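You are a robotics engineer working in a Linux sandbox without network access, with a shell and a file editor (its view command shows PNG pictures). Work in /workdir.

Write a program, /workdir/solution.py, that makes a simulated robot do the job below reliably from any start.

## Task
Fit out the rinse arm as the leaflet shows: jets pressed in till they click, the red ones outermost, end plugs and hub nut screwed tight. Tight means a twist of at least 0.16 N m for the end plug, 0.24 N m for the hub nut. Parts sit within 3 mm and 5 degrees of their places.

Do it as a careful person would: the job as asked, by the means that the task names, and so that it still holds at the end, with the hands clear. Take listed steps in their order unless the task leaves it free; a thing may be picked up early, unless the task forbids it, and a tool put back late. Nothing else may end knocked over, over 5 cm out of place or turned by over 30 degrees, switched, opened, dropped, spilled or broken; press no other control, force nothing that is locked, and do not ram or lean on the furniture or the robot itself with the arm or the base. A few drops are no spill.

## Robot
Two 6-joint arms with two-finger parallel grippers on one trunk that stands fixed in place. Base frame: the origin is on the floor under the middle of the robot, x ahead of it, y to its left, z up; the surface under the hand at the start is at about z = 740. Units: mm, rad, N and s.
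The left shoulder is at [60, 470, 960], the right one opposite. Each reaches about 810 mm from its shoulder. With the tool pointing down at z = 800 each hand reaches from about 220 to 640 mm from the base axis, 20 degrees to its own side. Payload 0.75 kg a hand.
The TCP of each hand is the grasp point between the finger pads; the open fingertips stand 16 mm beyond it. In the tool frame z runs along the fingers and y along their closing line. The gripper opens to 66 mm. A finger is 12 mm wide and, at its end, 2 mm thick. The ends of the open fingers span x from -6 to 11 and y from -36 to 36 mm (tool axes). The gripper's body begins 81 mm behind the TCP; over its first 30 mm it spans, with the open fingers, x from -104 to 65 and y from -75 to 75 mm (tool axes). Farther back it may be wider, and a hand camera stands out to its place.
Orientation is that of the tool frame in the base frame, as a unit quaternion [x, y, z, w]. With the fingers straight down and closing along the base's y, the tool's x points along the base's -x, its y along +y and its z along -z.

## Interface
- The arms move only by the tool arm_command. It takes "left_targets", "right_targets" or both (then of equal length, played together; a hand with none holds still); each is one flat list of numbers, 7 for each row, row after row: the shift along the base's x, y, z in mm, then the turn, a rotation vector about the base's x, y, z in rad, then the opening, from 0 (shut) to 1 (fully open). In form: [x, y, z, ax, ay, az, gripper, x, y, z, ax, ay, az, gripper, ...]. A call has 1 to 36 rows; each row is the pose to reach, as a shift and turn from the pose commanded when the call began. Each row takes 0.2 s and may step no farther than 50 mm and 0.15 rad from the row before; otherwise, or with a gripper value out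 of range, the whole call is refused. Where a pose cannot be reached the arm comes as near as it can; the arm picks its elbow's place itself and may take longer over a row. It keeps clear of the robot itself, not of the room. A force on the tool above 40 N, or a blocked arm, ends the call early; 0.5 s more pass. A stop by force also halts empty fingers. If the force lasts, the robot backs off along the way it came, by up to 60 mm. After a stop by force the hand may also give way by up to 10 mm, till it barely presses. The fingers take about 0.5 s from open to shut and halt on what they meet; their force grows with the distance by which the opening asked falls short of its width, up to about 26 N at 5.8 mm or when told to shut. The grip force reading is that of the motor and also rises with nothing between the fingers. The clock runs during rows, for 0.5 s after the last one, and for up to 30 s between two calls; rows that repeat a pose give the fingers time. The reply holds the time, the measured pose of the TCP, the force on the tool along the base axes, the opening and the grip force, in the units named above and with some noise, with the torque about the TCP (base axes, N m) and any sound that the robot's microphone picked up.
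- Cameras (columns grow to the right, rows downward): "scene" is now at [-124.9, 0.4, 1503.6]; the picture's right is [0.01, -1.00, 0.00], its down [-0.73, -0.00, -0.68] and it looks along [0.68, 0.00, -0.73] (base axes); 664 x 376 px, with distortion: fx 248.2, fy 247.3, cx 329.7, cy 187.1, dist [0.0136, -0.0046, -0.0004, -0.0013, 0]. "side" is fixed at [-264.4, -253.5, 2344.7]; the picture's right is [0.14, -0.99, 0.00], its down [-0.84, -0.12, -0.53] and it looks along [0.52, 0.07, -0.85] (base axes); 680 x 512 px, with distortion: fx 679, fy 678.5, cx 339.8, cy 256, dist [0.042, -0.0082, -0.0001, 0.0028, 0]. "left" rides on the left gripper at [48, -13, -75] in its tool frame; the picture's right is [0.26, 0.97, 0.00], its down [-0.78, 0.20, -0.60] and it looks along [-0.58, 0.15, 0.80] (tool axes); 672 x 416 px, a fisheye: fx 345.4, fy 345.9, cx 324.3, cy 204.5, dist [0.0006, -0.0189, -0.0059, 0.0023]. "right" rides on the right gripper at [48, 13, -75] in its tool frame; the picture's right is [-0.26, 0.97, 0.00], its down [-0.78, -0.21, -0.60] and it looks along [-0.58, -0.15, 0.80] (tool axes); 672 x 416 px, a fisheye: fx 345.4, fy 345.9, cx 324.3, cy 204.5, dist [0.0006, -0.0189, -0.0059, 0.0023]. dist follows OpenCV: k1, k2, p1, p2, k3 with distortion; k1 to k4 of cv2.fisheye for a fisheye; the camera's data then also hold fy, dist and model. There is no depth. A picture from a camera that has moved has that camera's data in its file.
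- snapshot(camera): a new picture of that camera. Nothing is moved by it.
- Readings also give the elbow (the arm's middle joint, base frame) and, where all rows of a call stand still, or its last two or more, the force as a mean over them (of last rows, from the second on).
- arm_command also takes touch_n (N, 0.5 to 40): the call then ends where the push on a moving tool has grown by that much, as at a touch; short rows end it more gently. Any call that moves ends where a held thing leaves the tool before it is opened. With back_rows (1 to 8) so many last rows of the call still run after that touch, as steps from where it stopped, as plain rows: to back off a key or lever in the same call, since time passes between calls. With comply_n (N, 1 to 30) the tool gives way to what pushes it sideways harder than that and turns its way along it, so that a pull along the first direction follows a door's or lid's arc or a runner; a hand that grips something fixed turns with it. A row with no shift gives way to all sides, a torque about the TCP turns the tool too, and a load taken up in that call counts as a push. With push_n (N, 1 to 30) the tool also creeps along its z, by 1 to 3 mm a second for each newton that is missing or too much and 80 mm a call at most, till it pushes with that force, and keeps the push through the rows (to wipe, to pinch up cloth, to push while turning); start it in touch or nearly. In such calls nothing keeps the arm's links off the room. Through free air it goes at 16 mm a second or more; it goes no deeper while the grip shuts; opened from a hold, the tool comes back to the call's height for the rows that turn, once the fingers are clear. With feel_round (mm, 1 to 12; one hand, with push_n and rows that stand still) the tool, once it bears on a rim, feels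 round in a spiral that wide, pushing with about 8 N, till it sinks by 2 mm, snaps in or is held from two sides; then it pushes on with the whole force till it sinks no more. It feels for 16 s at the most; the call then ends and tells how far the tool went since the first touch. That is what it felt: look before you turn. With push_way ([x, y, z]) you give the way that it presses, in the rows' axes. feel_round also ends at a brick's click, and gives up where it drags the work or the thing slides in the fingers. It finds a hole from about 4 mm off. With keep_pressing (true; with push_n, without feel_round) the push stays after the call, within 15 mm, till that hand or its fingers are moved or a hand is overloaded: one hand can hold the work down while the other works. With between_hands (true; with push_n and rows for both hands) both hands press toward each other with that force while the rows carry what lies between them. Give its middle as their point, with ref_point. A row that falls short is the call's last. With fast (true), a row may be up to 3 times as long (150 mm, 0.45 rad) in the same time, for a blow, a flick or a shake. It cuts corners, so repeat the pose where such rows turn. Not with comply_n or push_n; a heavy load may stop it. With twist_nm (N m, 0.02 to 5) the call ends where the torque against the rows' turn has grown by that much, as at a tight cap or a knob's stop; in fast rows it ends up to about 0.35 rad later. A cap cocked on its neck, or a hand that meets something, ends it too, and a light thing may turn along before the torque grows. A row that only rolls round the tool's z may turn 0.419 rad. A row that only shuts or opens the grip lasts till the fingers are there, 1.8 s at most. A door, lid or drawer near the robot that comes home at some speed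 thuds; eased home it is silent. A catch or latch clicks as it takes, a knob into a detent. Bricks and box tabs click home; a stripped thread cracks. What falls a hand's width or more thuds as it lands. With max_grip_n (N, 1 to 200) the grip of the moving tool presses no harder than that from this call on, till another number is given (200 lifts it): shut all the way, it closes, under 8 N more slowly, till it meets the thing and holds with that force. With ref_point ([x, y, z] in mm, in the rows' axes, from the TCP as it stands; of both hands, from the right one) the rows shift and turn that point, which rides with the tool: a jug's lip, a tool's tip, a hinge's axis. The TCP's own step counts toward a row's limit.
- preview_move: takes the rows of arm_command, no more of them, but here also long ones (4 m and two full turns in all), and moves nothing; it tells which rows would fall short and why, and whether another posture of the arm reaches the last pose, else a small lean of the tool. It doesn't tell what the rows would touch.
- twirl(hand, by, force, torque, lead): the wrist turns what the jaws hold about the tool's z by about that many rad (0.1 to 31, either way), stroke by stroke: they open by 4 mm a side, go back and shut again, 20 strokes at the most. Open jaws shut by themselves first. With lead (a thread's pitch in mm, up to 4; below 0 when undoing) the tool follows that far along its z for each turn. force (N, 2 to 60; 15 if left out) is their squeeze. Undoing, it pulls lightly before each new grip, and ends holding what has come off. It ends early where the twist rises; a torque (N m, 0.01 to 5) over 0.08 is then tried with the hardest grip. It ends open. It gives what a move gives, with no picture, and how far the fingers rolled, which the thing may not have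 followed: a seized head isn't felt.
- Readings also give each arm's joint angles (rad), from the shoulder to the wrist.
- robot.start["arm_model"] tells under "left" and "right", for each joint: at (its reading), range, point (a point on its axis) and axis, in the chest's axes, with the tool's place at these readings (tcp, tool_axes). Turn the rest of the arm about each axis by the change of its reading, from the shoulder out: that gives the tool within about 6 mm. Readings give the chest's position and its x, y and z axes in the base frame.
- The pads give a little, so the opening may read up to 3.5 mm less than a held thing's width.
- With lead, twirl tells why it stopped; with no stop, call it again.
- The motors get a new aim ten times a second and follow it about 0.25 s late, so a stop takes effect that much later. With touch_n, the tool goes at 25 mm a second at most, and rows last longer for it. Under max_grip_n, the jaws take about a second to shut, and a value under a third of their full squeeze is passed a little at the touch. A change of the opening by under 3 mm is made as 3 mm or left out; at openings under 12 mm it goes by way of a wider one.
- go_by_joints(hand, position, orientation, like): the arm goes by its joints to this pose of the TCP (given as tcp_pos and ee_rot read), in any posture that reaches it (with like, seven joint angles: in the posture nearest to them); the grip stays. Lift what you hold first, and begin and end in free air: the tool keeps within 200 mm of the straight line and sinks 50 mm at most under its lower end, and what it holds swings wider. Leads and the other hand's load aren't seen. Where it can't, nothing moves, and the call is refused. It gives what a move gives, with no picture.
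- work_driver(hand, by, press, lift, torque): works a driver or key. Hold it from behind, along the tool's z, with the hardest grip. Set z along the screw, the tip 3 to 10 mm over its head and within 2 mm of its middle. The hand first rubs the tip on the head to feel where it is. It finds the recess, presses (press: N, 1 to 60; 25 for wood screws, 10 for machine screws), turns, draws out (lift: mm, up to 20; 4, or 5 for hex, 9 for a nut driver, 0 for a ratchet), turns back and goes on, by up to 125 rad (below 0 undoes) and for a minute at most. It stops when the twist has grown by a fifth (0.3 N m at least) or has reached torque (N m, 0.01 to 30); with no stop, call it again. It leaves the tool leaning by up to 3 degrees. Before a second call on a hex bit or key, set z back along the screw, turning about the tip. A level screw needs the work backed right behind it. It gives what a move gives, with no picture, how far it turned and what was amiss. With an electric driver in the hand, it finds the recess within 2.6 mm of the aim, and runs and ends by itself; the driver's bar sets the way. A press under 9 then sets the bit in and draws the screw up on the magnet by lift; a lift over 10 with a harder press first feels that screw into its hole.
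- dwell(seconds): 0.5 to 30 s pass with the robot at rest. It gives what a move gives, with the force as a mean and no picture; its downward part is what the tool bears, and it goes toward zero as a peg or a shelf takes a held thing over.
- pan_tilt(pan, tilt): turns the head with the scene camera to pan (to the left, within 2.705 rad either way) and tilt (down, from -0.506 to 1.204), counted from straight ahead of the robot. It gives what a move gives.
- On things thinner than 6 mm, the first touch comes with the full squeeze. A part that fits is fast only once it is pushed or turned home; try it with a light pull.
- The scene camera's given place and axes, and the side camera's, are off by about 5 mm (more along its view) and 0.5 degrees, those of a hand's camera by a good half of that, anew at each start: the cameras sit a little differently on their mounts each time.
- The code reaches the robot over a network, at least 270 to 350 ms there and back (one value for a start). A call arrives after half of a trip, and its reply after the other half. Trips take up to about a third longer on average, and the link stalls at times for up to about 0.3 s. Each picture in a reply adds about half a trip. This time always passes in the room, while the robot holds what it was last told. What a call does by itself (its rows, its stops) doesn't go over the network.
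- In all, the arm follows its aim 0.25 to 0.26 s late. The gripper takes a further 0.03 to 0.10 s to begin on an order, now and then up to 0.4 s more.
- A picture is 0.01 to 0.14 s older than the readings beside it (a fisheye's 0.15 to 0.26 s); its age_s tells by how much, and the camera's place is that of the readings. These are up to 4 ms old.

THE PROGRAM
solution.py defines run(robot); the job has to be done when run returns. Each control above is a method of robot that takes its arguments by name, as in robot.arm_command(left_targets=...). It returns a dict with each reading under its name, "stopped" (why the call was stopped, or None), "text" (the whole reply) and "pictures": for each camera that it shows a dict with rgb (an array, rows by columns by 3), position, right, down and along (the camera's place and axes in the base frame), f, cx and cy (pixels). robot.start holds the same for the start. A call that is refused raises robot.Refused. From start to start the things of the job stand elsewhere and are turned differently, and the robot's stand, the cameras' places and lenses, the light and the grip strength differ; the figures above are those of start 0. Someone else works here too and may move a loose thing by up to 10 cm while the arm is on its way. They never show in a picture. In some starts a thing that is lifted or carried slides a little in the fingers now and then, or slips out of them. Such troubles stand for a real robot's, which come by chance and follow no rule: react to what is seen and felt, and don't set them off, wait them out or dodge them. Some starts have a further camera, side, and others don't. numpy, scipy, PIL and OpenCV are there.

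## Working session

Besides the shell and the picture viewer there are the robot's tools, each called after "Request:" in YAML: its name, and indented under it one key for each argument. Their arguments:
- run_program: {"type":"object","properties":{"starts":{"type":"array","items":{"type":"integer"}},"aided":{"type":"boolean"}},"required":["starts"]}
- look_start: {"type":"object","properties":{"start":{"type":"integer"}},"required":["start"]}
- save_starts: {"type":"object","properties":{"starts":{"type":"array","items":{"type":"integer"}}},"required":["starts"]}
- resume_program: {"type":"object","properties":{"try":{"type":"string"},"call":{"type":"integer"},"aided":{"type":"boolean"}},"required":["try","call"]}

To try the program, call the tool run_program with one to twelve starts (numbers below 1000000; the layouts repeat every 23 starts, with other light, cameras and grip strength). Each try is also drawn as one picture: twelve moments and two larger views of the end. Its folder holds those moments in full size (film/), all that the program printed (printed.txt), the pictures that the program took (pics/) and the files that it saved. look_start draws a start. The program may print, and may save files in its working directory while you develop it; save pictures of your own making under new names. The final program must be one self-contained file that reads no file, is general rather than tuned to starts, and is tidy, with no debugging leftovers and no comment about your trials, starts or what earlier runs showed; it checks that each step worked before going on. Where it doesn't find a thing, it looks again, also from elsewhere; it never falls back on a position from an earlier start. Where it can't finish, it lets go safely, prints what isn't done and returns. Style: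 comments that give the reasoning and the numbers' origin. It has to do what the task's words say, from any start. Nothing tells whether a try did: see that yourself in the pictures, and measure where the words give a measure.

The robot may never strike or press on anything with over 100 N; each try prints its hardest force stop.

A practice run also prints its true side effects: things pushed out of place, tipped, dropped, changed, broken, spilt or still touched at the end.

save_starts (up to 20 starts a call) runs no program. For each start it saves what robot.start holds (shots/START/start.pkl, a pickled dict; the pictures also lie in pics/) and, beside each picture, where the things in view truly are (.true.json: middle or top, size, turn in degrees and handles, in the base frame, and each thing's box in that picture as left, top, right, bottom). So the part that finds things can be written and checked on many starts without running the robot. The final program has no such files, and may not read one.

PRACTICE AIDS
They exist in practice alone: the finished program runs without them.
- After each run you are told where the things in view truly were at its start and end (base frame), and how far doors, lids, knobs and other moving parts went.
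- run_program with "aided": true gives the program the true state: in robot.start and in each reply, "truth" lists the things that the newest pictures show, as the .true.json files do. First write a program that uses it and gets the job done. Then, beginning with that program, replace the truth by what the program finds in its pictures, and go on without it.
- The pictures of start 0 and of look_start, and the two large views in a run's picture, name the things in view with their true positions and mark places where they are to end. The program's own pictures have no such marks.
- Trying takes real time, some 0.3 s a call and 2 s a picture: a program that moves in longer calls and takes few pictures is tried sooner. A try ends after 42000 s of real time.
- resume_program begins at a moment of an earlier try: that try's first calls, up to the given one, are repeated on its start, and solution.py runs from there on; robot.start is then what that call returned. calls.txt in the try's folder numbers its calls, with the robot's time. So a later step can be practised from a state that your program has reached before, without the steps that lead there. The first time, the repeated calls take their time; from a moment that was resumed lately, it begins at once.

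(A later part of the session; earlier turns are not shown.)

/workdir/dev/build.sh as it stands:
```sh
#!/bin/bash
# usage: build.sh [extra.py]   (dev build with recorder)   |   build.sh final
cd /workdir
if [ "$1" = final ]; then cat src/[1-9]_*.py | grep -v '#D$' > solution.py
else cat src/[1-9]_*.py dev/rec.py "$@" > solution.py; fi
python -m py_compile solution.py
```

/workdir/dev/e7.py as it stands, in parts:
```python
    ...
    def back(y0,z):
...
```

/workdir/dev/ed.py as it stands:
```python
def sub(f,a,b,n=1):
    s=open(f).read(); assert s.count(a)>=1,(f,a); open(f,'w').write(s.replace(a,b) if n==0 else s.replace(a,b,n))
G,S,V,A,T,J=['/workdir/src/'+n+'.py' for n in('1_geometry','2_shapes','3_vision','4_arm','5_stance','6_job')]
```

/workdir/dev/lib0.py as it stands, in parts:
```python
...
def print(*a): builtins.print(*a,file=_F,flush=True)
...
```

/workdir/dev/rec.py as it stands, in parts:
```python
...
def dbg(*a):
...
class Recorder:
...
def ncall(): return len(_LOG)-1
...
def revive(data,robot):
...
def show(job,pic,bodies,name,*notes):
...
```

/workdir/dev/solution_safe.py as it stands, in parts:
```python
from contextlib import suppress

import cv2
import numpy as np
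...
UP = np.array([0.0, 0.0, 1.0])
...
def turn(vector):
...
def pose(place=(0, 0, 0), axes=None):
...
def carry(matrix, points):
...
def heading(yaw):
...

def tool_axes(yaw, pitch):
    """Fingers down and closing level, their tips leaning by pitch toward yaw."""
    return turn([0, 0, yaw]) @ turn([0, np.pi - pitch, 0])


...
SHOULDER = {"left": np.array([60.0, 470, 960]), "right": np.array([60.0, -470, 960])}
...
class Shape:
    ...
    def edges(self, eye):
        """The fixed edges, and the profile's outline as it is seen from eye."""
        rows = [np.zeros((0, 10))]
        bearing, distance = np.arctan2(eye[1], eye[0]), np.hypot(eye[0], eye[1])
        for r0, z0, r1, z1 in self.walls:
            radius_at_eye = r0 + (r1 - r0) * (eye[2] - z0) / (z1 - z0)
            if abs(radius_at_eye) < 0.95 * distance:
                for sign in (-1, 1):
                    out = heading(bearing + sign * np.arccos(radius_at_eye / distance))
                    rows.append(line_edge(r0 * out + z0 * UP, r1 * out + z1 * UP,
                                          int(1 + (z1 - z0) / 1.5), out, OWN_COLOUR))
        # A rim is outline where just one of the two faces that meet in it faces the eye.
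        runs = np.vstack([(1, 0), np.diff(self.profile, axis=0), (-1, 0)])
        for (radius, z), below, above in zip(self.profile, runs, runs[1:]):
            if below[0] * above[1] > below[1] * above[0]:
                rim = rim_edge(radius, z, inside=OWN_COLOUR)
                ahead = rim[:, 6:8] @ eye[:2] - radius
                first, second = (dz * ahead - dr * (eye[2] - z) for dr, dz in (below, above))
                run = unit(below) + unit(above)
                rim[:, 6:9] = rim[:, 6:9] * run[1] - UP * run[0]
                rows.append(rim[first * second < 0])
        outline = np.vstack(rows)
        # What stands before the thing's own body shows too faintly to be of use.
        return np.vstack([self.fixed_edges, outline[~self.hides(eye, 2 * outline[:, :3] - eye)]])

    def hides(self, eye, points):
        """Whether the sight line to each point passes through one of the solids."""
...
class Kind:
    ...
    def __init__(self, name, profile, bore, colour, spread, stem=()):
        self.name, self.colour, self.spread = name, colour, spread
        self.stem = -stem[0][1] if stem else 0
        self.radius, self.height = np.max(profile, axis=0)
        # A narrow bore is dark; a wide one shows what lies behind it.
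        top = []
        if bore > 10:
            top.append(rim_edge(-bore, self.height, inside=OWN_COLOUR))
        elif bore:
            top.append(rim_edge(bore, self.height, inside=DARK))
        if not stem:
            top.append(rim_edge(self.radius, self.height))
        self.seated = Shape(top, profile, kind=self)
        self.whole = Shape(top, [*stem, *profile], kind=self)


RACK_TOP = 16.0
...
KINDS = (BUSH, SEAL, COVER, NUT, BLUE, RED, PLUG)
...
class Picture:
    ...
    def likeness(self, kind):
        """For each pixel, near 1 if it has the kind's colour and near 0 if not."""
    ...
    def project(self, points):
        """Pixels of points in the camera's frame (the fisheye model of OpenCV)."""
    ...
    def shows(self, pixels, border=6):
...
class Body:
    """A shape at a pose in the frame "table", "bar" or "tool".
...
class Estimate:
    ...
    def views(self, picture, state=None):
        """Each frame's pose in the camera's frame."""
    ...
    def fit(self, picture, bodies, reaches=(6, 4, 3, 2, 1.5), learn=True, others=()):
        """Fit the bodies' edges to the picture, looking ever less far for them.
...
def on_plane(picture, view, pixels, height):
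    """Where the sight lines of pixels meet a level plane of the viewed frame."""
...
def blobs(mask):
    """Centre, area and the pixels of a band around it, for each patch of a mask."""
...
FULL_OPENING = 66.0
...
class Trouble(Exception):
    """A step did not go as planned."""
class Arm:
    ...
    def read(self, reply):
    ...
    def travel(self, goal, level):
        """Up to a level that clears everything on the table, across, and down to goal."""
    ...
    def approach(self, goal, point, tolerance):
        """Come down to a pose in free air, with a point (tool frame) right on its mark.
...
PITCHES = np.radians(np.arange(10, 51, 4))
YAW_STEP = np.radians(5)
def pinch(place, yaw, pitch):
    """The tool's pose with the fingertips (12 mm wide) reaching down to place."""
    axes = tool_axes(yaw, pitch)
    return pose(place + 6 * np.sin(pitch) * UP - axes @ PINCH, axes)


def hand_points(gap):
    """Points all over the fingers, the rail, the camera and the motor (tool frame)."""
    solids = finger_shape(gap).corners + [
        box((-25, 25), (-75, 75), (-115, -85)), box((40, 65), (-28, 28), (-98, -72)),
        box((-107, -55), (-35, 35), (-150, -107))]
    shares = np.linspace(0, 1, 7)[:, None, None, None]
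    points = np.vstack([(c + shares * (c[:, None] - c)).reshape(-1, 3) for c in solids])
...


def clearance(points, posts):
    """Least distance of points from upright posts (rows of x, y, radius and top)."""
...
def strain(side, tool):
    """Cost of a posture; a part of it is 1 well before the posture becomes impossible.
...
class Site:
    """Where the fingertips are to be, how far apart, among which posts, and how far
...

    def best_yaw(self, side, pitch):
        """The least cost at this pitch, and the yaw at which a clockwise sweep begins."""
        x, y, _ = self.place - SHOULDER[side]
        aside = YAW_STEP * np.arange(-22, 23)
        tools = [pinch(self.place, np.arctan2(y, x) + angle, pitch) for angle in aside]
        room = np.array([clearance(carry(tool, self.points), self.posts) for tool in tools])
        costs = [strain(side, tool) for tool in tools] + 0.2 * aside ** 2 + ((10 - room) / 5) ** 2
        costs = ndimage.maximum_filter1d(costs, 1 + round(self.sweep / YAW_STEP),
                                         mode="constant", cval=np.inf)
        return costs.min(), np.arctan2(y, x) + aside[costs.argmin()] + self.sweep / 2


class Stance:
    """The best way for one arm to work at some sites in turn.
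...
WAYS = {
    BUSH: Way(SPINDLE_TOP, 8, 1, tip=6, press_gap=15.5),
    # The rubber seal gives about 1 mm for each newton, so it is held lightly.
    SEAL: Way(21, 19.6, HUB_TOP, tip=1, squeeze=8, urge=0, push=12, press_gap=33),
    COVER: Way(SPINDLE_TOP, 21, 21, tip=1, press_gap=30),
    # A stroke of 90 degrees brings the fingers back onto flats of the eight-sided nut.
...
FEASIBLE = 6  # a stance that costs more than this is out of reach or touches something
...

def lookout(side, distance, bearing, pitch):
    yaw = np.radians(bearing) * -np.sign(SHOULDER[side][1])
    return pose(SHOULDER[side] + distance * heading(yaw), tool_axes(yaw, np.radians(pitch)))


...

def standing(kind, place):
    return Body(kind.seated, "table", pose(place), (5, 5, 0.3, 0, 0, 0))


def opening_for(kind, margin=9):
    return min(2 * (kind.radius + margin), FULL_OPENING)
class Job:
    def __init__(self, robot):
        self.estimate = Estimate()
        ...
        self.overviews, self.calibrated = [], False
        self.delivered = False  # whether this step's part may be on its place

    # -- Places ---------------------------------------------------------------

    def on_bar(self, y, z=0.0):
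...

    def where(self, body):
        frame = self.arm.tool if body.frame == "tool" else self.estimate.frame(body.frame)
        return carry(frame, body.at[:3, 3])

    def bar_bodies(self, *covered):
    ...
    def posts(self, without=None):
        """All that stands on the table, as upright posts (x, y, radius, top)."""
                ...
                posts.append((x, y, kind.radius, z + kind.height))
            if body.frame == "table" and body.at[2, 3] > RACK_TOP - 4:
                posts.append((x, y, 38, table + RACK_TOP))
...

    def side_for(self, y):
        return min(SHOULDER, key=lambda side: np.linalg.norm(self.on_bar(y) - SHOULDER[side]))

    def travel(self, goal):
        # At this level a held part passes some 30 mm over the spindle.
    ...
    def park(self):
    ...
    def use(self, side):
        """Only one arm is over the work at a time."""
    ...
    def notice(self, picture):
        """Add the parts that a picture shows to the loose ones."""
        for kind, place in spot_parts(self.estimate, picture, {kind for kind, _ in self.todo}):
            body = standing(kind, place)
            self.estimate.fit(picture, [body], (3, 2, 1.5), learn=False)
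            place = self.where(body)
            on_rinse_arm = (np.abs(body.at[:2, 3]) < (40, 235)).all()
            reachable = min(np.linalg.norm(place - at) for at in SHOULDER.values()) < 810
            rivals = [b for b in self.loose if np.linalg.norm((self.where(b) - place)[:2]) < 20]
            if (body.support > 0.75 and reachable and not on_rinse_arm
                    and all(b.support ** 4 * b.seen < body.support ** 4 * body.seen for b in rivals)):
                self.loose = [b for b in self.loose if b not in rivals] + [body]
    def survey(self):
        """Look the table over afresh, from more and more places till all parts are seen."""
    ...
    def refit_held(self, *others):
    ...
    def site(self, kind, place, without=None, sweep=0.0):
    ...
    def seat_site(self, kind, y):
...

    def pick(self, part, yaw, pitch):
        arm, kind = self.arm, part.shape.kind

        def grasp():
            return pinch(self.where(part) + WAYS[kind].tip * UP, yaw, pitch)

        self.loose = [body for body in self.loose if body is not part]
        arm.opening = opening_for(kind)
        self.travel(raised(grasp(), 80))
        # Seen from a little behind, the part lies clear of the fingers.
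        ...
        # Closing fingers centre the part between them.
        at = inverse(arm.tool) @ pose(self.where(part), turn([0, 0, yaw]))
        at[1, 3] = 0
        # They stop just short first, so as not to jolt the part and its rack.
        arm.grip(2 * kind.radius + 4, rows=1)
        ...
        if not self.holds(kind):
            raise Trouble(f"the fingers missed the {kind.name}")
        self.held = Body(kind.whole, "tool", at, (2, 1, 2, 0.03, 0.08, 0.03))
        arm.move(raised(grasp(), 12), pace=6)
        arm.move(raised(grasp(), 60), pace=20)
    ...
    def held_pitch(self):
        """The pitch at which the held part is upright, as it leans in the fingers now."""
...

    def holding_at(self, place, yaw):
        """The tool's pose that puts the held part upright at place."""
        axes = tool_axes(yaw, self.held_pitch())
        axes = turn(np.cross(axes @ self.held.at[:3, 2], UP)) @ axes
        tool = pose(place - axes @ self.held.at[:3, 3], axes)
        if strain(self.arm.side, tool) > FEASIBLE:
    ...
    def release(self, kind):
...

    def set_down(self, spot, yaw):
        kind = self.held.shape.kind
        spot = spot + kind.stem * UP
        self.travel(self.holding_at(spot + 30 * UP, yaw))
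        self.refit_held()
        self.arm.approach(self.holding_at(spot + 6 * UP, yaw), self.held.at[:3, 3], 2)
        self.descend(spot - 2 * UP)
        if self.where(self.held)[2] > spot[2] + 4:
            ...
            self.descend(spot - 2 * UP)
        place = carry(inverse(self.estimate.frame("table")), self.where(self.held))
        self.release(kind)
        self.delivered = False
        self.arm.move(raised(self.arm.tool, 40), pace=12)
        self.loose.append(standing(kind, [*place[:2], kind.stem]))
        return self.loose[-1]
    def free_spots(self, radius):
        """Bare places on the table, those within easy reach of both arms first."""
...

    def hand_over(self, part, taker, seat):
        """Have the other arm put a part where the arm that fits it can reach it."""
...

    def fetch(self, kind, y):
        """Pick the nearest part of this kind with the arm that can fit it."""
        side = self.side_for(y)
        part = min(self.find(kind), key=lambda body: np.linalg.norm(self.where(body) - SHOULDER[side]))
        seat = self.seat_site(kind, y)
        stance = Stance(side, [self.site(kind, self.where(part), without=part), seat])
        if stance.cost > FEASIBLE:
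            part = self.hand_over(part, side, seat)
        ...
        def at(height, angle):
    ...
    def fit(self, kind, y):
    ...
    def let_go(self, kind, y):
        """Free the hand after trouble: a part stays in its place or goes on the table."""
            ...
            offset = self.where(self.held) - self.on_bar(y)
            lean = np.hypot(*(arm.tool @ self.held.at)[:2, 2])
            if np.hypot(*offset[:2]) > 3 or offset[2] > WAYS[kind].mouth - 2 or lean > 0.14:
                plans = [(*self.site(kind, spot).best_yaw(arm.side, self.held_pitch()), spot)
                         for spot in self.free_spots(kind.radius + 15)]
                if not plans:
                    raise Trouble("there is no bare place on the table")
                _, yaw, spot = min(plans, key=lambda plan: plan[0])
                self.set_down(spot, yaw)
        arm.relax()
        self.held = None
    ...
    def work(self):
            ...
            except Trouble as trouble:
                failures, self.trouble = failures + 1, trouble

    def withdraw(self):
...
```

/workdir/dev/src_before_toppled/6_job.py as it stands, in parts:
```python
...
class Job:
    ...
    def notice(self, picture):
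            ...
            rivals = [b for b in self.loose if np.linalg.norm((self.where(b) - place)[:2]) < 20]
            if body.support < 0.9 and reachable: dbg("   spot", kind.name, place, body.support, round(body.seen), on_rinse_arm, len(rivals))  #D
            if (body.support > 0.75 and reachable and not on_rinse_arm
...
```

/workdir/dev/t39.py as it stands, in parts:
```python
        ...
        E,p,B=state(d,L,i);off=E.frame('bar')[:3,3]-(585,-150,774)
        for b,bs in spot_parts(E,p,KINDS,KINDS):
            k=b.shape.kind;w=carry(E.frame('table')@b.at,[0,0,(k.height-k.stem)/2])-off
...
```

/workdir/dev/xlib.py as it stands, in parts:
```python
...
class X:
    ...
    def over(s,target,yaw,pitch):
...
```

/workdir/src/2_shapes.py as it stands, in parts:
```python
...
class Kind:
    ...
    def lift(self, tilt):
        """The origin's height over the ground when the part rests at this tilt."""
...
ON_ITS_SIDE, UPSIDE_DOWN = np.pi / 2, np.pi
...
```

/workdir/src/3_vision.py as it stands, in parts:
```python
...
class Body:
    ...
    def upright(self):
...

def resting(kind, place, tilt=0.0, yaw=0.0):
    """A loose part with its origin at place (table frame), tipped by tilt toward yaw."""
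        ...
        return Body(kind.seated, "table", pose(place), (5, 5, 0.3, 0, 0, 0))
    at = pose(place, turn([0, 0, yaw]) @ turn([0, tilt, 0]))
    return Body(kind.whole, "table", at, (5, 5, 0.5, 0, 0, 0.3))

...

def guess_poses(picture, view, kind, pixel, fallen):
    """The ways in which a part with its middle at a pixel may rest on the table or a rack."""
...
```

```bash
cd /workdir/dev; cat > ed41.py <<'EOF'
from ed import *
import re
s=open(V).read()
i=s.index('def guess_poses')
s=s[:i]+'''def fallen_poses(picture, view, kind, pixel):
    """The ways in which a part with its middle at a pixel may rest on the table or a rack."""
    for tilt in [0, *kind.tilts]:
        for yaw in np.radians(np.arange(0, 360, 30)) if tilt == ON_ITS_SIDE else [0]:
            to_middle = carry(pose(axes=tipped(yaw, tilt)), kind.middle)
            # Upright in a rack, a part has its stem in a hole.
            for ground in (0, RACK_TOP - kind.stem * (tilt == 0)):
                middle = on_plane(picture, view, pixel, ground + kind.lift(tilt) + to_middle[2])
                yield resting(kind, middle - to_middle, yaw, tilt)


def spot_parts(estimate, picture, kinds, fallen):
    """For each patch that looks like a whole part, its possible poses, the likeliest first.

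    Only parts of the fallen kinds may be other than upright, or touch other things.
    """
    frames = estimate.views(picture)
    table, hand = frames["table"], inverse(frames["tool"])
    for kind in kinds:
        mask = ndimage.binary_fill_holes(ndimage.binary_opening(picture.likeness(kind) > 0.5))
        for centre, area, band in blobs(mask):
            # A part with a stem sits in a white rack, or stands on its stem on the table.
            racked = bool(kind.stem) and picture.table[band].mean() < 0.8
            rest = RACK_TOP if racked else kind.stem
            place = on_plane(picture, table, centre, rest + kind.height / 2)
            place[2] = rest
            corners = np.vstack(kind.seated.corners) + place
            outline = picture.project(carry(table, corners)).astype(np.float32)
            expected = cv2.contourArea(cv2.convexHull(outline))
            behind_finger = picture.fingers.hides(hand[:3, 3], carry(hand @ table, [place]))[0]
            ground = picture.table[band] | racked & (picture.colours[band][:, 2] > 0)
            if (0.55 < area / max(expected, 1) < 1.5 and expected > 40 and not behind_finger
                    and ground.mean() > (0.25 if kind in fallen else 0.6)
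                    and picture.shows(outline, 0).all()):
                bodies, reaches = [resting(kind, place)], (3, 2, 1.5)
                if kind in fallen:
                    bodies, reaches = list(fallen_poses(picture, table, kind, centre)), (5, 3, 2, 1.5)
                for body in bodies:
                    estimate.fit(picture, [body], reaches, learn=False)
                yield sorted(bodies, key=lambda body: -body.merit)

'''
open(V,'w').write(s)
sub(V,'''def resting(kind, place, tilt=0.0, yaw=0.0):''','''def resting(kind, place, yaw=0.0, tilt=0.0):''')
sub(V,'''    at = pose(place, turn([0, 0, yaw]) @ turn([0, tilt, 0]))
    return Body(kind.whole, "table", at, (5, 5, 0.5, 0, 0, 0.3))''','''    return Body(kind.whole, "table", pose(place, tipped(yaw, tilt)), (5, 5, 0.5, 0, 0, 0.3))''')
sub(G,'''def tool_axes(yaw, pitch):
    """Fingers down and closing level, their tips leaning by pitch toward yaw."""
    return turn([0, 0, yaw]) @ turn([0, np.pi - pitch, 0])''','''def tipped(yaw, tilt):
    """Axes whose z is tipped by tilt from upright toward yaw, and whose y is level."""
    return turn([0, 0, yaw]) @ turn([0, tilt, 0])


def tool_axes(yaw, pitch):
    """Fingers down and closing level, their tips leaning by pitch toward yaw."""
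    return tipped(yaw, np.pi - pitch)''')
sub(S,'''        self.radius, self.height = np.max(profile, axis=0)
''','''        self.radius, self.height = np.max(profile, axis=0)
        self.middle = (self.height - self.stem / 2) / 2 * UP
''')
# stance
sub(T,'6 * np.sin(pitch) * UP','6 * abs(np.sin(pitch)) * UP')
sub(T,'''    def best_yaw(self, side, pitch):
        """The least cost at this pitch, and the yaw at which a clockwise sweep begins."""
        x, y, _ = self.place - SHOULDER[side]
        aside = YAW_STEP * np.arange(-22, 23)
        tools = [pinch(self.place, np.arctan2(y, x) + angle, pitch) for angle in aside]
        room = np.array([clearance(carry(tool, self.points), self.posts) for tool in tools])
        costs = [strain(side, tool) for tool in tools] + 0.2 * aside ** 2 + ((10 - room) / 5) ** 2
        costs = ndimage.maximum_filter1d(costs, 1 + round(self.sweep / YAW_STEP),
                                         mode="constant", cval=np.inf)
        return costs.min(), np.arctan2(y, x) + aside[costs.argmin()] + self.sweep / 2
''','''    def cost(self, side, yaw, pitch):
        tool = pinch(self.place, yaw, pitch)
        return strain(side, tool) + (2 - clearance(carry(tool, self.points), self.posts) / 5) ** 2

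    def best_yaw(self, side, pitch):
        """The least cost at this pitch, and the yaw at which a clockwise sweep begins."""
        aside = YAW_STEP * np.arange(-22, 23)
        # A hand that leans far back points the same ways when it is rolled half round.
        yaws = bearing(side, self.place) + aside + np.pi * (pitch < -0.5)
        costs = [self.cost(side, yaw, pitch) for yaw in yaws] + 0.2 * aside ** 2
        costs = ndimage.maximum_filter1d(costs, 1 + round(self.sweep / YAW_STEP),
                                         mode="constant", cval=np.inf)
        return costs.min(), yaws[costs.argmin()] + self.sweep / 2
''')
sub(T,'''def hand_points(gap):''','''def bearing(side, place):
    x, y, _ = place - SHOULDER[side]
    return np.arctan2(y, x)


def nearer_side(place):
    return min(SHOULDER, key=lambda side: np.linalg.norm(place - SHOULDER[side]))


def hand_points(gap):''')
sub(S,'''        bearing, distance = np.arctan2(eye[1], eye[0]), np.hypot(eye[0], eye[1])''','''        toward, distance = np.arctan2(eye[1], eye[0]), np.hypot(eye[0], eye[1])''')
sub(S,'heading(bearing + sign','heading(toward + sign')
# job
sub(J,'''def lookout(side, distance, bearing, pitch):
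    yaw = np.radians(bearing) *''','''def lookout(side, distance, inward, pitch):
    yaw = np.radians(inward) *''')
sub(J,'''def standing(kind, place):
    return Body(kind.seated, "table", pose(place), (5, 5, 0.3, 0, 0, 0))


''','')
sub(J,'''        self.delivered = False  # whether this step's part may be on its place
''','''        self.delivered = False  # whether this step's part may be on its place
        self.fallen = set()  # the kinds of which a part may have fallen over
''')
sub(J,'''    def where(self, body):
        frame = self.arm.tool if body.frame == "tool" else self.estimate.frame(body.frame)
        return carry(frame, body.at[:3, 3])
''','''    def pose_of(self, body):
        frame = self.arm.tool if body.frame == "tool" else self.estimate.frame(body.frame)
        return frame @ body.at

    def where(self, body):
        return self.pose_of(body)[:3, 3]
''')
sub(J,'''if body.frame == "table" and body.at[2, 3] > RACK_TOP - 4:''','''if body.frame == "table" and body.upright and body.at[2, 3] > RACK_TOP - 4:''')
sub(J,'''    def side_for(self, y):
        return min(SHOULDER, key=lambda side: np.linalg.norm(self.on_bar(y) - SHOULDER[side]))

''','')
sub(J,'self.side_for(y)','nearer_side(self.on_bar(y))',0)
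sub(J,'''        for kind, place in spot_parts(self.estimate, picture, {kind for kind, _ in self.todo}):
            body = standing(kind, place)
            self.estimate.fit(picture, [body], (3, 2, 1.5), learn=False)
            place = self.where(body)
''','''        kinds = {kind for kind, _ in self.todo}
        for body, *_ in spot_parts(self.estimate, picture, kinds, self.fallen):
            place = self.where(body)
''')
sub(J,'dbg("   spot", kind.name,','dbg("   spot", body.shape.kind.name,')
sub(J,'''            reachable = min(np.linalg.norm(place - at) for at in SHOULDER.values()) < 810''','''            reachable = np.linalg.norm(place - SHOULDER[nearer_side(place)]) < 810''')
sub(J,'all(b.support ** 4 * b.seen < body.support ** 4 * body.seen for b in rivals)','all(rival.merit < body.merit for rival in rivals)')
sub(J,'''    def pick(self, part, yaw, pitch):
        arm, kind = self.arm, part.shape.kind

        def grasp():
            return pinch(self.where(part) + WAYS[kind].tip * UP, yaw, pitch)

        self.loose = [body for body in self.loose if body is not part]
        arm.opening = opening_for(kind)
''','''    def grip_place(self, part):
        """Where the fingertips go.  On a toppled part they reach 6 mm past its axis."""
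        tip = WAYS[part.shape.kind].tip
        if part.upright:
            return self.where(part) + tip * UP
        return carry(self.pose_of(part), (tip + 2) * UP) - 6 * UP

    def pick(self, part, yaw, pitch, tilt=0.0):
        """Take up a loose part, which is tipped by tilt toward yaw."""
        arm, kind = self.arm, part.shape.kind

        def grasp():
            return pinch(self.grip_place(part), yaw, pitch)

        self.loose = [body for body in self.loose if body is not part]
        # A toppled part may have rolled up to something.
        arm.opening = opening_for(kind, 5 if tilt else 9)
''')
sub(J,'''        at = inverse(arm.tool) @ pose(self.where(part), turn([0, 0, yaw]))
        at[1, 3] = 0
''','''        at = inverse(arm.tool) @ pose(self.where(part), tipped(yaw, tilt))
        at[1, 3] = 0
        self.held = Body(kind.whole, "tool", at, (2, 1, 2, 0.03, 0.08, 0.03))
''')
sub(J,'''            raise Trouble(f"the fingers missed the {kind.name}")
        self.held = Body(kind.whole, "tool", at, (2, 1, 2, 0.03, 0.08, 0.03))
''','''            raise Trouble(f"the fingers missed the {kind.name}")
''')
sub(J,'''    def holding_at(self, place, yaw):
        """The tool's pose that puts the held part upright at place."""
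        axes = tool_axes(yaw, self.held_pitch())
        axes = turn(np.cross(axes @ self.held.at[:3, 2], UP)) @ axes
''','''    def holding_at(self, place, yaw, tilt=0.0):
        """The tool's pose that puts the held part at place, upright or at a tilt."""
        axes = tool_axes(yaw, self.held_pitch() - tilt)
        axes = turn(np.cross(axes @ self.held.at[:3, 2], tipped(yaw, tilt) @ UP)) @ axes
''')
sub(J,'''    def set_down(self, spot, yaw):
        kind = self.held.shape.kind
        spot = spot + kind.stem * UP
        self.travel(self.holding_at(spot + 30 * UP, yaw))
        self.refit_held()
        self.arm.approach(self.holding_at(spot + 6 * UP, yaw), self.held.at[:3, 3], 2)
''','''    def set_down(self, spot, yaw, tilt=0.0):
        kind = self.held.shape.kind
        spot = spot + kind.lift(tilt) * UP
        self.travel(self.holding_at(spot + 30 * UP, yaw, tilt))
        self.refit_held()
        self.arm.approach(self.holding_at(spot + 6 * UP, yaw, tilt), self.held.at[:3, 3], 2)
''')
sub(J,'''        place = carry(inverse(self.estimate.frame("table")), self.where(self.held))
        self.release(kind)''','''        x, y, _ = carry(inverse(self.estimate.frame("table")), self.where(self.held))
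        self.release(kind)''')
sub(J,'standing(kind, [*place[:2], kind.stem])','resting(kind, [x, y, kind.lift(tilt)], yaw, tilt)')
sub(J,'''    def fetch(self, kind, y):''','''    def inspect(self, part):
        """See how a part rests after a fall.  Only its true pose fits views from two sides."""
        kind = part.shape.kind
        middle = carry(self.pose_of(part), kind.middle)
        self.use(nearer_side(middle))
        self.loose.remove(part)
        self.arm.opening = FULL_OPENING

        def look(aside):
            axes = tool_axes(bearing(self.arm.side, middle) + aside, np.radians(25))
            self.travel(pose(middle - 60 * axes[:, 2] + 20 * UP, axes))
            return self.arm.picture()

        found = spot_parts(self.estimate, look(-0.6), [kind], [kind])
        guesses = min(found, key=lambda poses: np.linalg.norm(self.where(poses[0]) - middle), default=[])
        picture, merits = look(0.6), [guess.merit for guess in guesses]
        for guess in guesses:
            self.estimate.fit(picture, [guess], (8, 4, 2, 1.5), learn=False)
        ranked = sorted(zip(merits, guesses), key=lambda pair: -pair[0] * pair[1].merit)
        for m, g in ranked[:4]: dbg("   guess", round(m), round(g.merit), g.support, g.at[:3, 2], g.at[:3, 3])  #D
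        if not ranked or ranked[0][1].support < 0.6:
            raise Trouble(f"the {kind.name} is not where it was thought to be")
        show(self, picture, [ranked[0][1]], "inspect")  #D
        self.loose.append(ranked[0][1])
        return ranked[0][1]

    def turn_over(self, part):
        """Give a toppled part a quarter turn toward upright.

        The hand takes it from its top's side, leaning as far forward as the camera
        allows, and puts it down leaning back.  Where it cannot, it only moves the part,
        to lie the way round that allows this.
        """
        kind, (x, y, z) = part.shape.kind, self.pose_of(part)[:3, 2]
        tilt, yaws = -ON_ITS_SIDE, [np.arctan2(-y, -x)]
        if z < -0.5:
            tilt, yaws = -UPSIDE_DOWN, np.radians(np.arange(0, 360, 10))
        source, plans = Site(self.grip_place(part), opening_for(kind, 5), self.posts(part)), []
        slight, steep = PITCHES[[0, -1]]
        for side, spot in product(SHOULDER, self.free_spots(kind.radius + 15)[:12:3]):
            target = self.site(kind, spot, without=part)
            put_cost, put_yaw = target.best_yaw(side, steep - ON_ITS_SIDE)
            take_cost, take_yaw = target.best_yaw(side, steep)
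            for yaw in yaws:
                plans.append((source.cost(side, yaw, steep) + put_cost, side,
                              (yaw, steep, tilt), (spot, put_yaw, tilt + ON_ITS_SIDE)))
                for roll, lie in ((0, tilt), (np.pi, -tilt)):
                    cost = source.cost(side, yaw + roll, slight) + target.cost(side, take_yaw + roll, slight)
                    plans.append((2 + cost + take_cost + put_cost, side,
                                  (yaw + roll, slight, lie), (spot, take_yaw + roll, lie)))
        cost, side, take, put = min(plans, key=lambda plan: plan[0], default=(np.inf,) * 4)
        if cost > 2 * FEASIBLE:
            raise Trouble(f"the fallen {kind.name} is out of reach")
        dbg("turn over", side, cost, np.degrees(take), put[0], np.degrees(put[1:]))  #D
        self.use(side)
        self.pick(part, *take)
        return self.set_down(*put)

    def stand_up(self, part):
        # From upside down it takes two quarter turns, each after a move at worst.
        for _ in range(5):
            part = self.inspect(part)
            if part.upright:
                return part
            part = self.turn_over(part)
        raise Trouble(f"the {part.shape.kind.name} does not stand up")

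    def fetch(self, kind, y):''')
sub(J,'''        seat = self.seat_site(kind, y)
        stance = Stance(side, [self.site(kind, self.where(part), without=part), seat])
        if stance.cost''','''        if kind in self.fallen:
            part = self.stand_up(part)
        seat = self.seat_site(kind, y)
        stance = Stance(side, [self.site(kind, self.where(part), without=part), seat])
        if stance.cost''')
sub(J,'''            lean = np.hypot(*(arm.tool @ self.held.at)[:2, 2])
            if np.hypot(*offset[:2]) > 3 or offset[2] > WAYS[kind].mouth - 2 or lean > 0.14:
                plans = [(*self.site(kind, spot).best_yaw(arm.side, self.held_pitch()), spot)
                         for spot in self.free_spots(kind.radius + 15)]
                if not plans:
                    raise Trouble("there is no bare place on the table")
                _, yaw, spot = min(plans, key=lambda plan: plan[0])
                self.set_down(spot, yaw)
''','''            lean = np.hypot(*self.pose_of(self.held)[:2, 2])
            if np.hypot(*offset[:2]) > 3 or offset[2] > WAYS[kind].mouth - 2 or lean > 0.14:
                self.put_aside(kind)
''')
sub(J,'''    def hand_over(self, part, taker, seat):''','''    def put_aside(self, kind):
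        """Put the held part on a bare place, upright if the hand can lean far enough."""
        plans, spots = [], self.free_spots(kind.radius + 15)[::2]
        for tilt in [0, *kind.tilts, *np.negative(kind.tilts)]:
            pitch = (self.held_pitch() - tilt + np.pi) % (2 * np.pi) - np.pi
            for spot in spots if -0.85 < pitch < 1 else []:
                cost, yaw = self.site(kind, spot).best_yaw(self.arm.side, pitch)
                plans.append((cost + 2 * abs(tilt), spot, yaw, tilt))
        if not plans:
            raise Trouble(f"there is no place for the {kind.name}")
        self.set_down(*min(plans, key=lambda plan: plan[0])[1:])

    def hand_over(self, part, taker, seat):''')
sub(J,'''                failures, self.trouble = failures + 1, trouble
''','''                # A part that was in the fingers, or is missed again, may have fallen over.
                if self.held or self.delivered or failures:
                    self.fallen.add(self.todo[0][0])
                failures, self.trouble = failures + 1, trouble
''')
sub(G,'from contextlib import suppress\n','from contextlib import suppress\nfrom itertools import product\n')
EOF
python ed41.py; cat > e31.py <<'EOF'

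# test: stand up all dropped parts
def run(robot):
    robot=Recorder(robot)
    import glob
    job=revive(open(PKL,'rb').read(),robot); job.fallen=set(KINDS)
    job.survey()
    for b in job.loose: dbg('LOOSE',b.shape.kind.name,job.where(b),b.at[:3,2],b.support)
    for part in list(job.loose):
        kind=part.shape.kind
        if part not in job.loose or not kind.tilts: continue
        dbg('=== STAND',kind.name,job.where(part))
        try:
            p=job.stand_up(part); print('stands',kind.name,np.round(job.where(p)))
        except Trouble as t:
            dbg('!!! TROUBLE',t); print('TROUBLE',ncall(),kind.name,str(t)[-50:])
            keep=list(job.loose)
            try: job.let_go(kind,0)
            except Trouble as t: print('TROUBLE2',t)
            job.loose=keep
    job.park(); robot.snapshot(camera='scene')
EOF
echo "PKL='/workdir/runs/040_start3/c239.pkl'" > p.py; ./build.sh dev/p.py dev/e31.py; sed -i 's/for b,bs in spot_parts/for b,*bs in spot_parts/' t39.py; python t39.py 040_start3 040_start8 040_start14 2>&1 | cut -c1-220
```

```text
040_start3 false ['end plug [730. 497. 754.] 90/-1/z14/0.78 17', 'blue jet [327. -64. 765.] 90/-152/z25/0.89 79', 'end plug [ 439. -212.  770.] 90/10/z30/0.99 37']
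   bearing  [492.0, 63.0, 750.0] 0 6 ['0/0/z10/0.99', '0/0/z10/0.98', '0/0/z10/0.92', '0/0/z10/0.90']
   hub seal [586.0, 96.0, 748.0] 11 5 ['0/0/z20/0.71', '0/0/z20/0.70', '0/0/z20/0.68', '0/0/z4/0.69']
   hub cove [692.0, -464.0, 744.0] 0 6 ['0/0/z4/0.98', '0/0/z4/0.97', '0/0/z4/0.99', '0/0/z4/0.98']
   red driv [399.0, 29.0, 765.0] 90 8 ['90/82/z25/0.95', '90/82/z25/0.98', '90/83/z25/1.00', '90/81/z25/0.95']
   blue fan [539.0, 3.0, 749.0] 90 6 ['90/-134/z9/0.92', '90/50/z9/0.93', '90/49/z9/0.98', '90/-141/z9/0.85']
   blue fan [335.0, -78.0, 749.0] 90 5 ['90/-152/z9/0.95', '90/-152/z9/0.95', '90/-153/z9/0.91', '90/-152/z9/1.00']
   blue fan [321.0, -142.0, 766.0] 157 5 ['90/110/z25/0.94', '90/-113/z25/0.95', '90/-171/z9/0.85', '90/-76/z25/0.92']
   blue fan [378.0, -124.0, 749.0] 90 7 ['90/66/z9/0.97', '90/67/z9/1.00', '90/65/z9/0.95', '90/-105/z9/1.00']
   red driv [370.0, -167.0, 749.0] 90 6 ['90/-39/z9/0.99', '90/-42/z9/0.98', '90/-46/z9/1.00', '90/-37/z9/0.97']
   end plug [472.0, 22.0, 751.0] 0 7 ['180/0/z27/1.00', '0/0/z11/1.00', '0/0/z19/1.00', '180/0/z27/1.00']
   end plug [453.0, -236.0, 754.0] 90 3 ['90/15/z14/1.00', '90/6/z14/1.00', '90/7/z14/1.00']
   hub nut [503.0, -402.0, 747.0] 180 5 ['180/0/z7/0.98', '0/0/z7/0.91', '180/0/z7/0.91', '180/-0/z8/0.88']
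040_start8 false ['hub seal [643.  51. 761.] 0/0/z21/0.98 86', 'blue jet [ 476. -136.  765.] 90/-60/z25/1.00 17', 'blue jet [ 468. -142.  765.] 90/-93/z25/0.99 58', 'red jet [ 496. -317.  749.] 90/-93/z9/0.88 65', 'end p
   bearing  [562.0, 218.0, 750.0] 0 7 ['0/0/z10/0.98', '0/0/z10/0.97', '0/0/z10/0.98', '0/0/z10/0.90']
   hub seal [668.0, 71.0, 744.0] 0 4 ['0/0/z4/0.98', '0/0/z4/0.98', '0/0/z4/0.96', '0/0/z4/0.99']
   hub cove [652.0, -352.0, 744.0] 0 0 []
   red driv [367.0, -326.0, 749.0] 90 3 ['90/97/z9/1.00', '90/96/z9/0.93', '90/96/z9/0.95']
   blue fan [137.0, 89.0, 749.0] 90 0 []
   blue fan [438.0, -87.0, 749.0] 90 7 ['90/3/z9/0.99', '90/2/z9/0.97', '90/3/z9/0.90', '90/1/z9/1.00']
   blue fan [481.0, -158.0, 749.0] 90 6 ['90/-100/z9/0.94', '90/-100/z9/0.94', '90/-102/z9/0.97', '90/-102/z9/0.83']
   blue fan [450.0, -122.0, 749.0] 90 6 ['90/-75/z9/0.93', '90/-77/z9/0.99', '90/-78/z9/0.95', '90/-68/z9/1.00']
   red driv [477.0, -312.0, 765.0] 88 4 ['90/-94/z25/0.92', '90/-93/z25/0.98', '90/-93/z25/0.96', '90/-89/z25/0.91']
   end plug [449.0, 43.0, 754.0] 90 7 ['90/143/z14/0.96', '90/143/z14/0.93', '90/142/z14/0.94', '90/143/z14/0.80']
   end plug [539.0, -268.0, 751.0] 0 3 ['0/0/z11/0.89', '180/-0/z11/0.87', '90/91/z30/0.75']
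   hub nut [528.0, -237.0, 755.0] 90 0 []
040_start14 false ['end plug [987.  -8. 754.] 90/-81/z14/0.79 46', 'end plug [445. -55. 759.] 0/0/z19/0.84 82', 'hub nut [ 597. -408.  763.] 0/0/z23/0.82 98', 'blue jet [ 506. -287.  749.] 90/95/z9/0.94 54', 'blue jet [ 
   bearing  [431.0, -94.0, 752.0] 90 0 []
   hub seal [706.0, 182.0, 744.0] 0 4 ['0/0/z4/0.99', '0/0/z5/0.99', '0/0/z4/1.00', '0/0/z5/1.00']
   hub cove [654.0, -487.0, 744.0] 0 5 ['0/0/z4/0.98', '0/0/z4/0.95', '0/0/z4/0.97', '0/0/z4/0.92']
   red driv [448.0, -145.0, 749.0] 90 6 ['90/31/z9/1.00', '90/33/z9/1.00', '90/32/z9/0.99', '90/34/z9/0.95']
   blue fan [495.0, -152.0, 749.0] 90 6 ['90/81/z9/0.99', '90/81/z9/0.95', '90/83/z9/0.87', '90/-89/z9/0.99']
   blue fan [385.0, -145.0, 765.0] 90 6 ['90/-25/z25/0.99', '90/-28/z25/1.00', '90/-26/z25/1.00', '90/-28/z25/1.00']
   blue fan [488.0, -294.0, 760.0] 0 5 ['0/0/z21/1.00', '0/0/z21/0.96', '0/0/z21/0.98', '0/0/z21/1.00']
   blue fan [491.0, -263.0, 765.0] 90 3 ['90/96/z25/0.94', '90/95/z9/0.92', '90/96/z25/0.86']
   red driv [500.0, -330.0, 765.0] 90 4 ['90/39/z25/0.93', '90/40/z25/0.99', '90/36/z25/0.96', '90/10/z25/0.95']
   end plug [449.0, -71.0, 751.0] 180 4 ['180/0/z11/0.86', '0/0/z11/0.84', '0/0/z11/0.80', '180/0/z11/0.72']
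   end plug [-915.0, 1129.0, 14.0] 90 0 []
   hub nut [618.0, -441.0, 747.0] 0 5 ['0/0/z8/0.96', '0/0/z7/0.99', '0/0/z7/0.99', '0/0/z7/0.96']
```

Request:
resume_program:
  try: "040_start3"
  call: 239
  aided: true

```text
start 3: the program ran to its end; ended at 1652 s after 462 calls; force stops 0; side effects: ra jet is still touched; picture: runs/042_start3/film.png
truly, at the start (base frame, mm): bearing bush middle [476.0, 101.0, 750.0], turned -57.0 degrees; hub seal middle [560.0, 155.0, 744.0], turned -123.0 degrees; hub cover middle [695.0, -463.0, 744.0], turned -66.0 degrees; red drive jet middle [408.0, 13.0, 760.0], turned -90.0 degrees; blue fan jet middle [408.0, 58.0, 760.0], turned -90.0 degrees; blue fan jet middle [408.0, -32.0, 760.0], turned -90.0 degrees; blue fan jet middle [328.0, -186.0, 760.0], turned -78.0 degrees; blue fan jet middle [318.0, -142.0, 760.0], turned -78.0 degrees; red drive jet middle [337.0, -230.0, 760.0], turned -78.0 degrees; end plug middle [408.0, 113.0, 759.0], turned -90.0 degrees; end plug middle [348.0, -284.0, 759.0], turned -78.0 degrees; hub nut middle [474.0, -397.0, 747.0], turned -71.0 degrees; right jet rack middle [334.0, -216.0, 748.0], turned -78.0 degrees; left jet rack middle [408.0, 43.0, 748.0], turned -90.0 degrees; rinse arm middle [585.0, -150.0, 785.0], turned -90.0 degrees
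truly, at the end (base frame, mm): bearing bush middle [492.0, 63.0, 750.0], turned -57.0 degrees; hub seal middle [586.0, 96.0, 748.0], turned -36.0 degrees; hub cover middle [692.0, -464.0, 744.0], turned -66.0 degrees; red drive jet middle [91.0, 79.0, 149.0], turned -154.0 degrees; blue fan jet middle [539.0, 3.0, 749.0], turned -45.0 degrees; blue fan jet middle [281.0, 62.0, 749.0], turned -98.0 degrees; blue fan jet middle [321.0, -142.0, 766.0], turned 93.0 degrees; blue fan jet middle [426.0, -87.0, 753.0], turned 114.0 degrees; red drive jet middle [350.0, 114.0, 753.0], turned -133.0 degrees; end plug middle [472.0, 22.0, 751.0], turned -91.0 degrees; end plug middle [489.0, -67.0, 751.0], turned -146.0 degrees; hub nut middle [578.0, 286.0, 747.0], turned 6.0 degrees; right jet rack middle [333.0, -214.0, 748.0], turned -78.0 degrees
stands red jet [330.  58. 747.]
TROUBLE 107 hub nut the hub nut is not where it was thought to be
stands red jet [351. 119. 747.]
TROUBLE 268 blue jet the blue jet is not where it was thought to be
stands blue jet [429. -82. 747.]
stands end plug [491. -62. 748.]
TROUBLE 430 end plug the end plug is not where it was thought to be
stands bearing bush [493.  69. 740.]
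stands end plug [473.  28. 748.]
TROUBLE 449 blue jet the blue jet is not where it was thought to be
TROUBLE 457 blue jet the fallen blue jet is out of reach
```

```bash
cd /workdir; grep -v '>>' runs/042_start3/log.txt | cut -c1-170 | sed -n 8,120p; cat dev/z.py
```

```text
   spot hub seal [568.64  89.   755.36] 0.73 198 True 0
   spot end plug [691.91 465.8  769.5 ] 0.86 19 False 0
   spot hub cover [496.2   64.72 739.39] 0.19 240 False 1
   spot hub cover [576.37  75.43 739.4 ] 0.48 131 True 0
8 survey right ['red j', 'hub n', 'hub c', 'beari', 'red j', 'blue ', 'blue ', 'end p', 'end p', 'end p']
   spot bearing bush [424.63  80.74 751.79] 0.17 238 False 0
   spot hub seal [576.38 108.59 755.35] 0.71 311 False 0
   spot hub cover [402.02  30.39 739.38] 0.19 328 False 1
   spot hub cover [ 329.34 -154.11  739.38] 0.35 211 False 0
   spot hub cover [591.44  71.83 755.39] 0.38 179 True 0
   spot hub nut [577.19 111.56 771.38] 0.63 216 False 0
11 survey left ['red j', 'hub n', 'hub c', 'red j', 'blue ', 'blue ', 'end p', 'end p', 'beari', 'blue ', 'end p']
13 survey left ['red j', 'hub n', 'hub c', 'red j', 'blue ', 'blue ', 'end p', 'end p', 'beari', 'blue ', 'end p']
   spot hub seal [572.64 111.37 755.41] 0.78 232 False 0
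15 survey left ['red j', 'hub n', 'hub c', 'red j', 'blue ', 'blue ', 'end p', 'end p', 'beari', 'blue ', 'end p', 'hub s']
   spot bearing bush [ 679.07 -441.32  751.87] 0.49 104 False 0
   spot red jet [399.16  30.18 764.32] 0.9 87 False 1
   spot hub cover [397.98  54.08 739.49] 0.2 183 False 0
17 survey left ['red j', 'hub n', 'hub c', 'red j', 'blue ', 'blue ', 'end p', 'end p', 'beari', 'blue ', 'end p', 'hub s', 'hub c']
   spot bearing bush [ 330.37 -183.02  767.86] 0.28 181 False 0
   spot bearing bush [ 586.64 -367.44  751.93] 0.61 94 True 0
   spot hub seal [ 305.44 -783.99  755.48] 0.2 248 False 0
   spot hub seal [ 376.63 -802.87  739.48] 0.21 233 False 0
   spot hub cover [ 337.68 -260.69  739.5 ] 0.1 346 False 0
   spot hub cover [ 598.3  -368.66  739.48] 0.24 141 True 0
20 survey right ['red j', 'hub n', 'hub c', 'red j', 'blue ', 'blue ', 'end p', 'end p', 'beari', 'end p', 'hub s', 'hub c', 'blue ']
   spot bearing bush [492.86  68.23 739.46] 0.87 125 False 1
   spot blue jet [ 317.24 -138.03  764.3 ] 0.81 83 False 1
   spot hub cover [501.53  61.1  739.47] 0.32 196 False 1
   spot hub nut [ 509.16 -397.62  754.47] 0.88 164 False 1
22 survey right ['red j', 'hub n', 'hub c', 'red j', 'blue ', 'blue ', 'end p', 'end p', 'beari', 'end p', 'hub s', 'hub c', 'blue ', 'blue ']
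LOOSE red jet [398.69  31.36 764.31] [0.18 0.98 0.  ] 1.0
LOOSE hub nut [ 507.8  -396.43  754.42] [ 0.  0. -1.] 0.99
LOOSE hub cover [ 697.56 -456.63  739.45] [0. 0. 1.] 0.98
LOOSE red jet [ 369.2  -159.09  748.29] [ 0.78 -0.62  0.  ] 0.99
LOOSE blue jet [341.15 -71.43 748.28] [-0.89 -0.45  0.  ] 0.95
LOOSE blue jet [ 377.95 -123.58  748.3 ] [0.42 0.91 0.  ] 0.98
LOOSE end plug [ 453.71 -230.28  753.54] [0.99 0.1  0.  ] 1.0
LOOSE end plug [692.91 465.61 769.58] [1.   0.07 0.  ] 0.86
LOOSE bearing bush [493.33  68.06 739.46] [0. 0. 1.] 0.99
LOOSE end plug [470.31  33.15 755.42] [0. 0. 1.] 1.0
LOOSE hub seal [573.15 111.3  755.45] [0. 0. 1.] 0.78
LOOSE hub cover [ 672.49 -424.91  755.38] [0. 0. 1.] 0.97
LOOSE blue jet [ 326.09 -130.03  764.27] [-0.39 -0.92  0.  ] 0.96
LOOSE blue jet [535.     5.25 748.3 ] [0.8 0.6 0. ] 0.97
=== STAND red jet [398.69  31.36 764.31]
   guess 152 123 0.87 [0.15 0.99 0.  ] [-186.04  175.45   24.72]
   guess 119 123 0.87 [0.15 0.99 0.  ] [-185.98  175.44   24.63]
   guess 31 18 0.56 [-0.1  -0.99  0.  ] [-185.05  184.84   24.92]
   guess 3 138 0.89 [0.13 0.99 0.  ] [-186.06  175.48   24.81]
27 inspect [-186.   175.4   24.7] lean[ 7.8 56.8] T[-2. -6.  1.] 90 sup 0.87/216
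turn over left 0.14 [-97.83  50.   -90.  ] [330.    60.   739.46] [88.37  0.  ]
30 table [-185.4  175.2   25.1] lean[ 7.8 56.8] T[-2. -6.  0.] 90 sup 0.96/196 moved [ 0.61 -0.23  0.39]
32 table [-185.8  175.5   25. ] lean[ 7.9 56.7] T[-2. -6.  1.] 90 sup 1.00/207 moved [-0.4   0.3  -0.16]
   approach [0.58 0.08 0.85]
36 table [-185.6  175.6   25.2] lean[ 7.7 56.8] T[-2. -6.  0.] 90 sup 0.95/241 moved [0.21 0.11 0.22]
   gap 16.1
41 held [ 2.8 -0.2 18.4] lean[ 8.5 56.7] T[-2. -7.  0.] 90 sup 0.95/197 moved [ 0.5  -0.22 -0.64]
44 held [ 3.1 -0.2 18. ] lean[0.2 0.5] T[-2. -5. -2.] 0 sup 0.99/199 moved [ 0.31 -0.01 -0.34]
   guess 168 173 1.0 [0. 0. 1.] [-255.71  203.59    7.77]
   guess 14 9 0.48 [-0.5   0.87  0.  ] [-250.28  195.74    8.92]
   guess 29 4 0.39 [-0.15  0.99  0.  ] [-253.42  194.7     8.95]
   guess 1 31 0.66 [-0.98  0.2   0.  ] [-246.39  201.49    8.87]
59 inspect [-255.7  203.6    7.8] lean[0. 0.] T[-1. -5.  1.] 0 sup 1.00/173
=== STAND hub nut [ 507.78 -396.37  754.39]
   guess 358 36 1.0 [ 0. -0. -1.] [-115.83 -304.     15.29]
   guess 25 75 1.0 [0. 0. 1.] [-117.56 -304.24   -0.46]
   guess 4 59 1.0 [0.74 0.67 0.  ] [-127.27 -304.09   16.04]
   guess 1 16 0.9 [-0.61 -0.8   0.  ] [-115.82 -289.84   16.09]
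64 inspect [-115.8 -304.    15.3] lean[0. 0.] T[29. 46. -0.] 180 sup 1.00/36
turn over right 0.97 [  90.   50. -180.] [310.   120.   739.43] [217.04 -90.  ]
67 table [-115.9 -304.9   15.6] lean[0. 0.] T[29. 47. -1.] 180 sup 0.88/369 moved [-0.03 -0.9   0.31]
69 table [-115.9 -304.8   15.3] lean[0. 0.] T[29. 47. -0.] 180 sup 0.93/598 moved [-0.05  0.11 -0.28]
   approach [-0.62 -0.4  -3.67]
75 table [-116.1 -304.6   15.3] lean[0. 0.] T[29. 47. -0.] 180 sup 0.82/655 moved [-0.15  0.15 -0.03]
   gap 28.7
80 held [-3.6 -0.1  9.8] lean[0.5 0.7] T[-8. -5.  0.] 179 sup 0.94/559 moved [-0.39 -0.1   0.08]
83 held [-3.6 -0.1  9.7] lean[45.5 34.8] T[-0. -5.  2.] 90 sup 0.88/564 moved [ 0.08 -0.03 -0.11]
!!! TROUBLE the hub nut is not where it was thought to be
=== STAND red jet [ 369.26 -159.03  748.43]
   guess 160 142 0.93 [ 0.78 -0.62  0.  ] [-216.93  -13.11    8.54]
   guess 150 150 0.94 [ 0.78 -0.62  0.  ] [-216.92  -13.08    8.51]
   guess 13 28 0.63 [-0.79  0.61  0.  ] [-209.22  -19.17    8.61]
   guess 3 7 0.44 [-0.73  0.68  0.  ] [-209.16  -20.04    8.71]
115 inspect [-216.9  -13.1    8.5] lean[ 45.1 -35.3] T[-4. -6.  1.] 90 sup 0.93/193
turn over right 3.38 [141.97  10.   -90.  ] [350.    0.  739.6] [  8.32 -90.  ]
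118 table [-217.1  -13.8    8.6] lean[ 45.  -35.5] T[-4. -5.  1.] 90 sup 0.92/191 moved [-0.21 -0.66  0.04]
120 table [-217.   -13.9    8.9] lean[ 44.7 -35.8] T[-4. -5.  0.] 90 sup 0.93/225 moved [ 0.14 -0.11  0.33]
   approach [-0.53  0.32 -0.51]
124 table [-217.2  -13.9    8.8] lean[ 44.8 -35.7] T[-4. -5.  1.] 90 sup 0.90/292 moved [-0.16 -0.01 -0.13]
   gap 16.1
129 held [ 1.4 -0.  12. ] lean[ 44.9 -35.6] T[-4. -5.  1.] 90 sup 0.94/232 moved [ 0.63 -0.02 -0.03]
132 held [ 1.3 -0.1 11.9] lean[-56.6  -8.7] T[-1. -5.  2.] 91 sup 0.95/234 moved [-0.03 -0.03 -0.09]
   guess 146 150 0.94 [-0.99 -0.14  0.  ] [-235.46  145.33    8.41]
   guess 130 150 0.94 [-0.99 -0.14  0.  ] [-235.46  145.35    8.39]
   guess 41 15 0.54 [0.99 0.12 0.  ] [-246.88  143.63    8.71]
   guess 2 55 0.73 [-1.   -0.07  0.  ] [-235.36  144.79    8.73]
148 inspect [-235.5  145.3    8.4] lean[-56.6  -8.7] T[-1. -4.  1.] 90 sup 0.94/190
turn over left 0.14 [  8.78  50.   -90.  ] [350.   120.   739.59] [89.64  0.  ]
152 table [-234.7  146.7    8.3] lean[-56.6  -9. ] T[-2. -6.  1.] 90 sup 0.93/196 moved [ 0.78  1.33 -0.13]
154 table [-235.   147.     8.5] lean[-56.6  -9. ] T[-2. -6.  1.] 90 sup 0.97/210 moved [-0.31  0.31  0.2 ]
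   approach [-0.22  0.12 -1.23]
159 table [-234.8  147.     8.3] lean[-56.6  -8.9] T[-2. -6.  1.] 90 sup 0.75/240 moved [ 0.15  0.09 -0.14]
   gap 16.1
164 held [ 0.5 -0.2 16.7] lean[-56.6  -9. ] T[-1. -5.  0.] 90 sup 0.91/195 moved [-0.26 -0.19 -1.38]
167 held [ 0.3 -0.1 17.3] lean[-0.  -0.1] T[-2. -5. -2.] 1 sup 1.00/187 moved [-0.18  0.09  0.53]
   guess 171 143 0.95 [0. 0. 1.] [-233.93  264.44    7.9 ]
   guess 21 5 0.42 [-0.56  0.83  0.  ] [-227.93  257.17    9.04]
   guess 27 3 0.37 [-0.45  0.89  0.  ] [-228.98  256.61    9.02]
   guess 2 20 0.59 [-1.   0.1  0. ] [-224.47  263.5     8.89]
184 inspect [-233.9  264.4    7.9] lean[0. 0.] T[-1. -5.  1.] 0 sup 0.95/173
=== STAND blue jet [341.13 -71.38 748.38]
   guess 172 110 0.88 [-0.89 -0.46  0.  ] [-244.89   73.8     8.51]
# z.py RUN [-f] [-n] i...   crops (or full pictures with -f), overlay unless -n
from rp2 import *
d,L=load(sys.argv[1]);out=[];full='-f' in sys.argv;bare='-n' in sys.argv
for i in [int(a) for a in sys.argv[2:] if a[0]!='-']:
    E,pic,B=state(d,L,i);c=pic.project(carry(E.views(pic)[B[0].frame]@B[0].at,[0,0,6.]))
    im=overlay(E,pic,[] if bare else B,.8 if full else 2,None if full else (*c,190,170));out.append((255*(im/255)**.8).astype(np.uint8))
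mont(out,cols=min(len(out),(2 if len(out)<5 else 3) if full else 4),rot=False)
```

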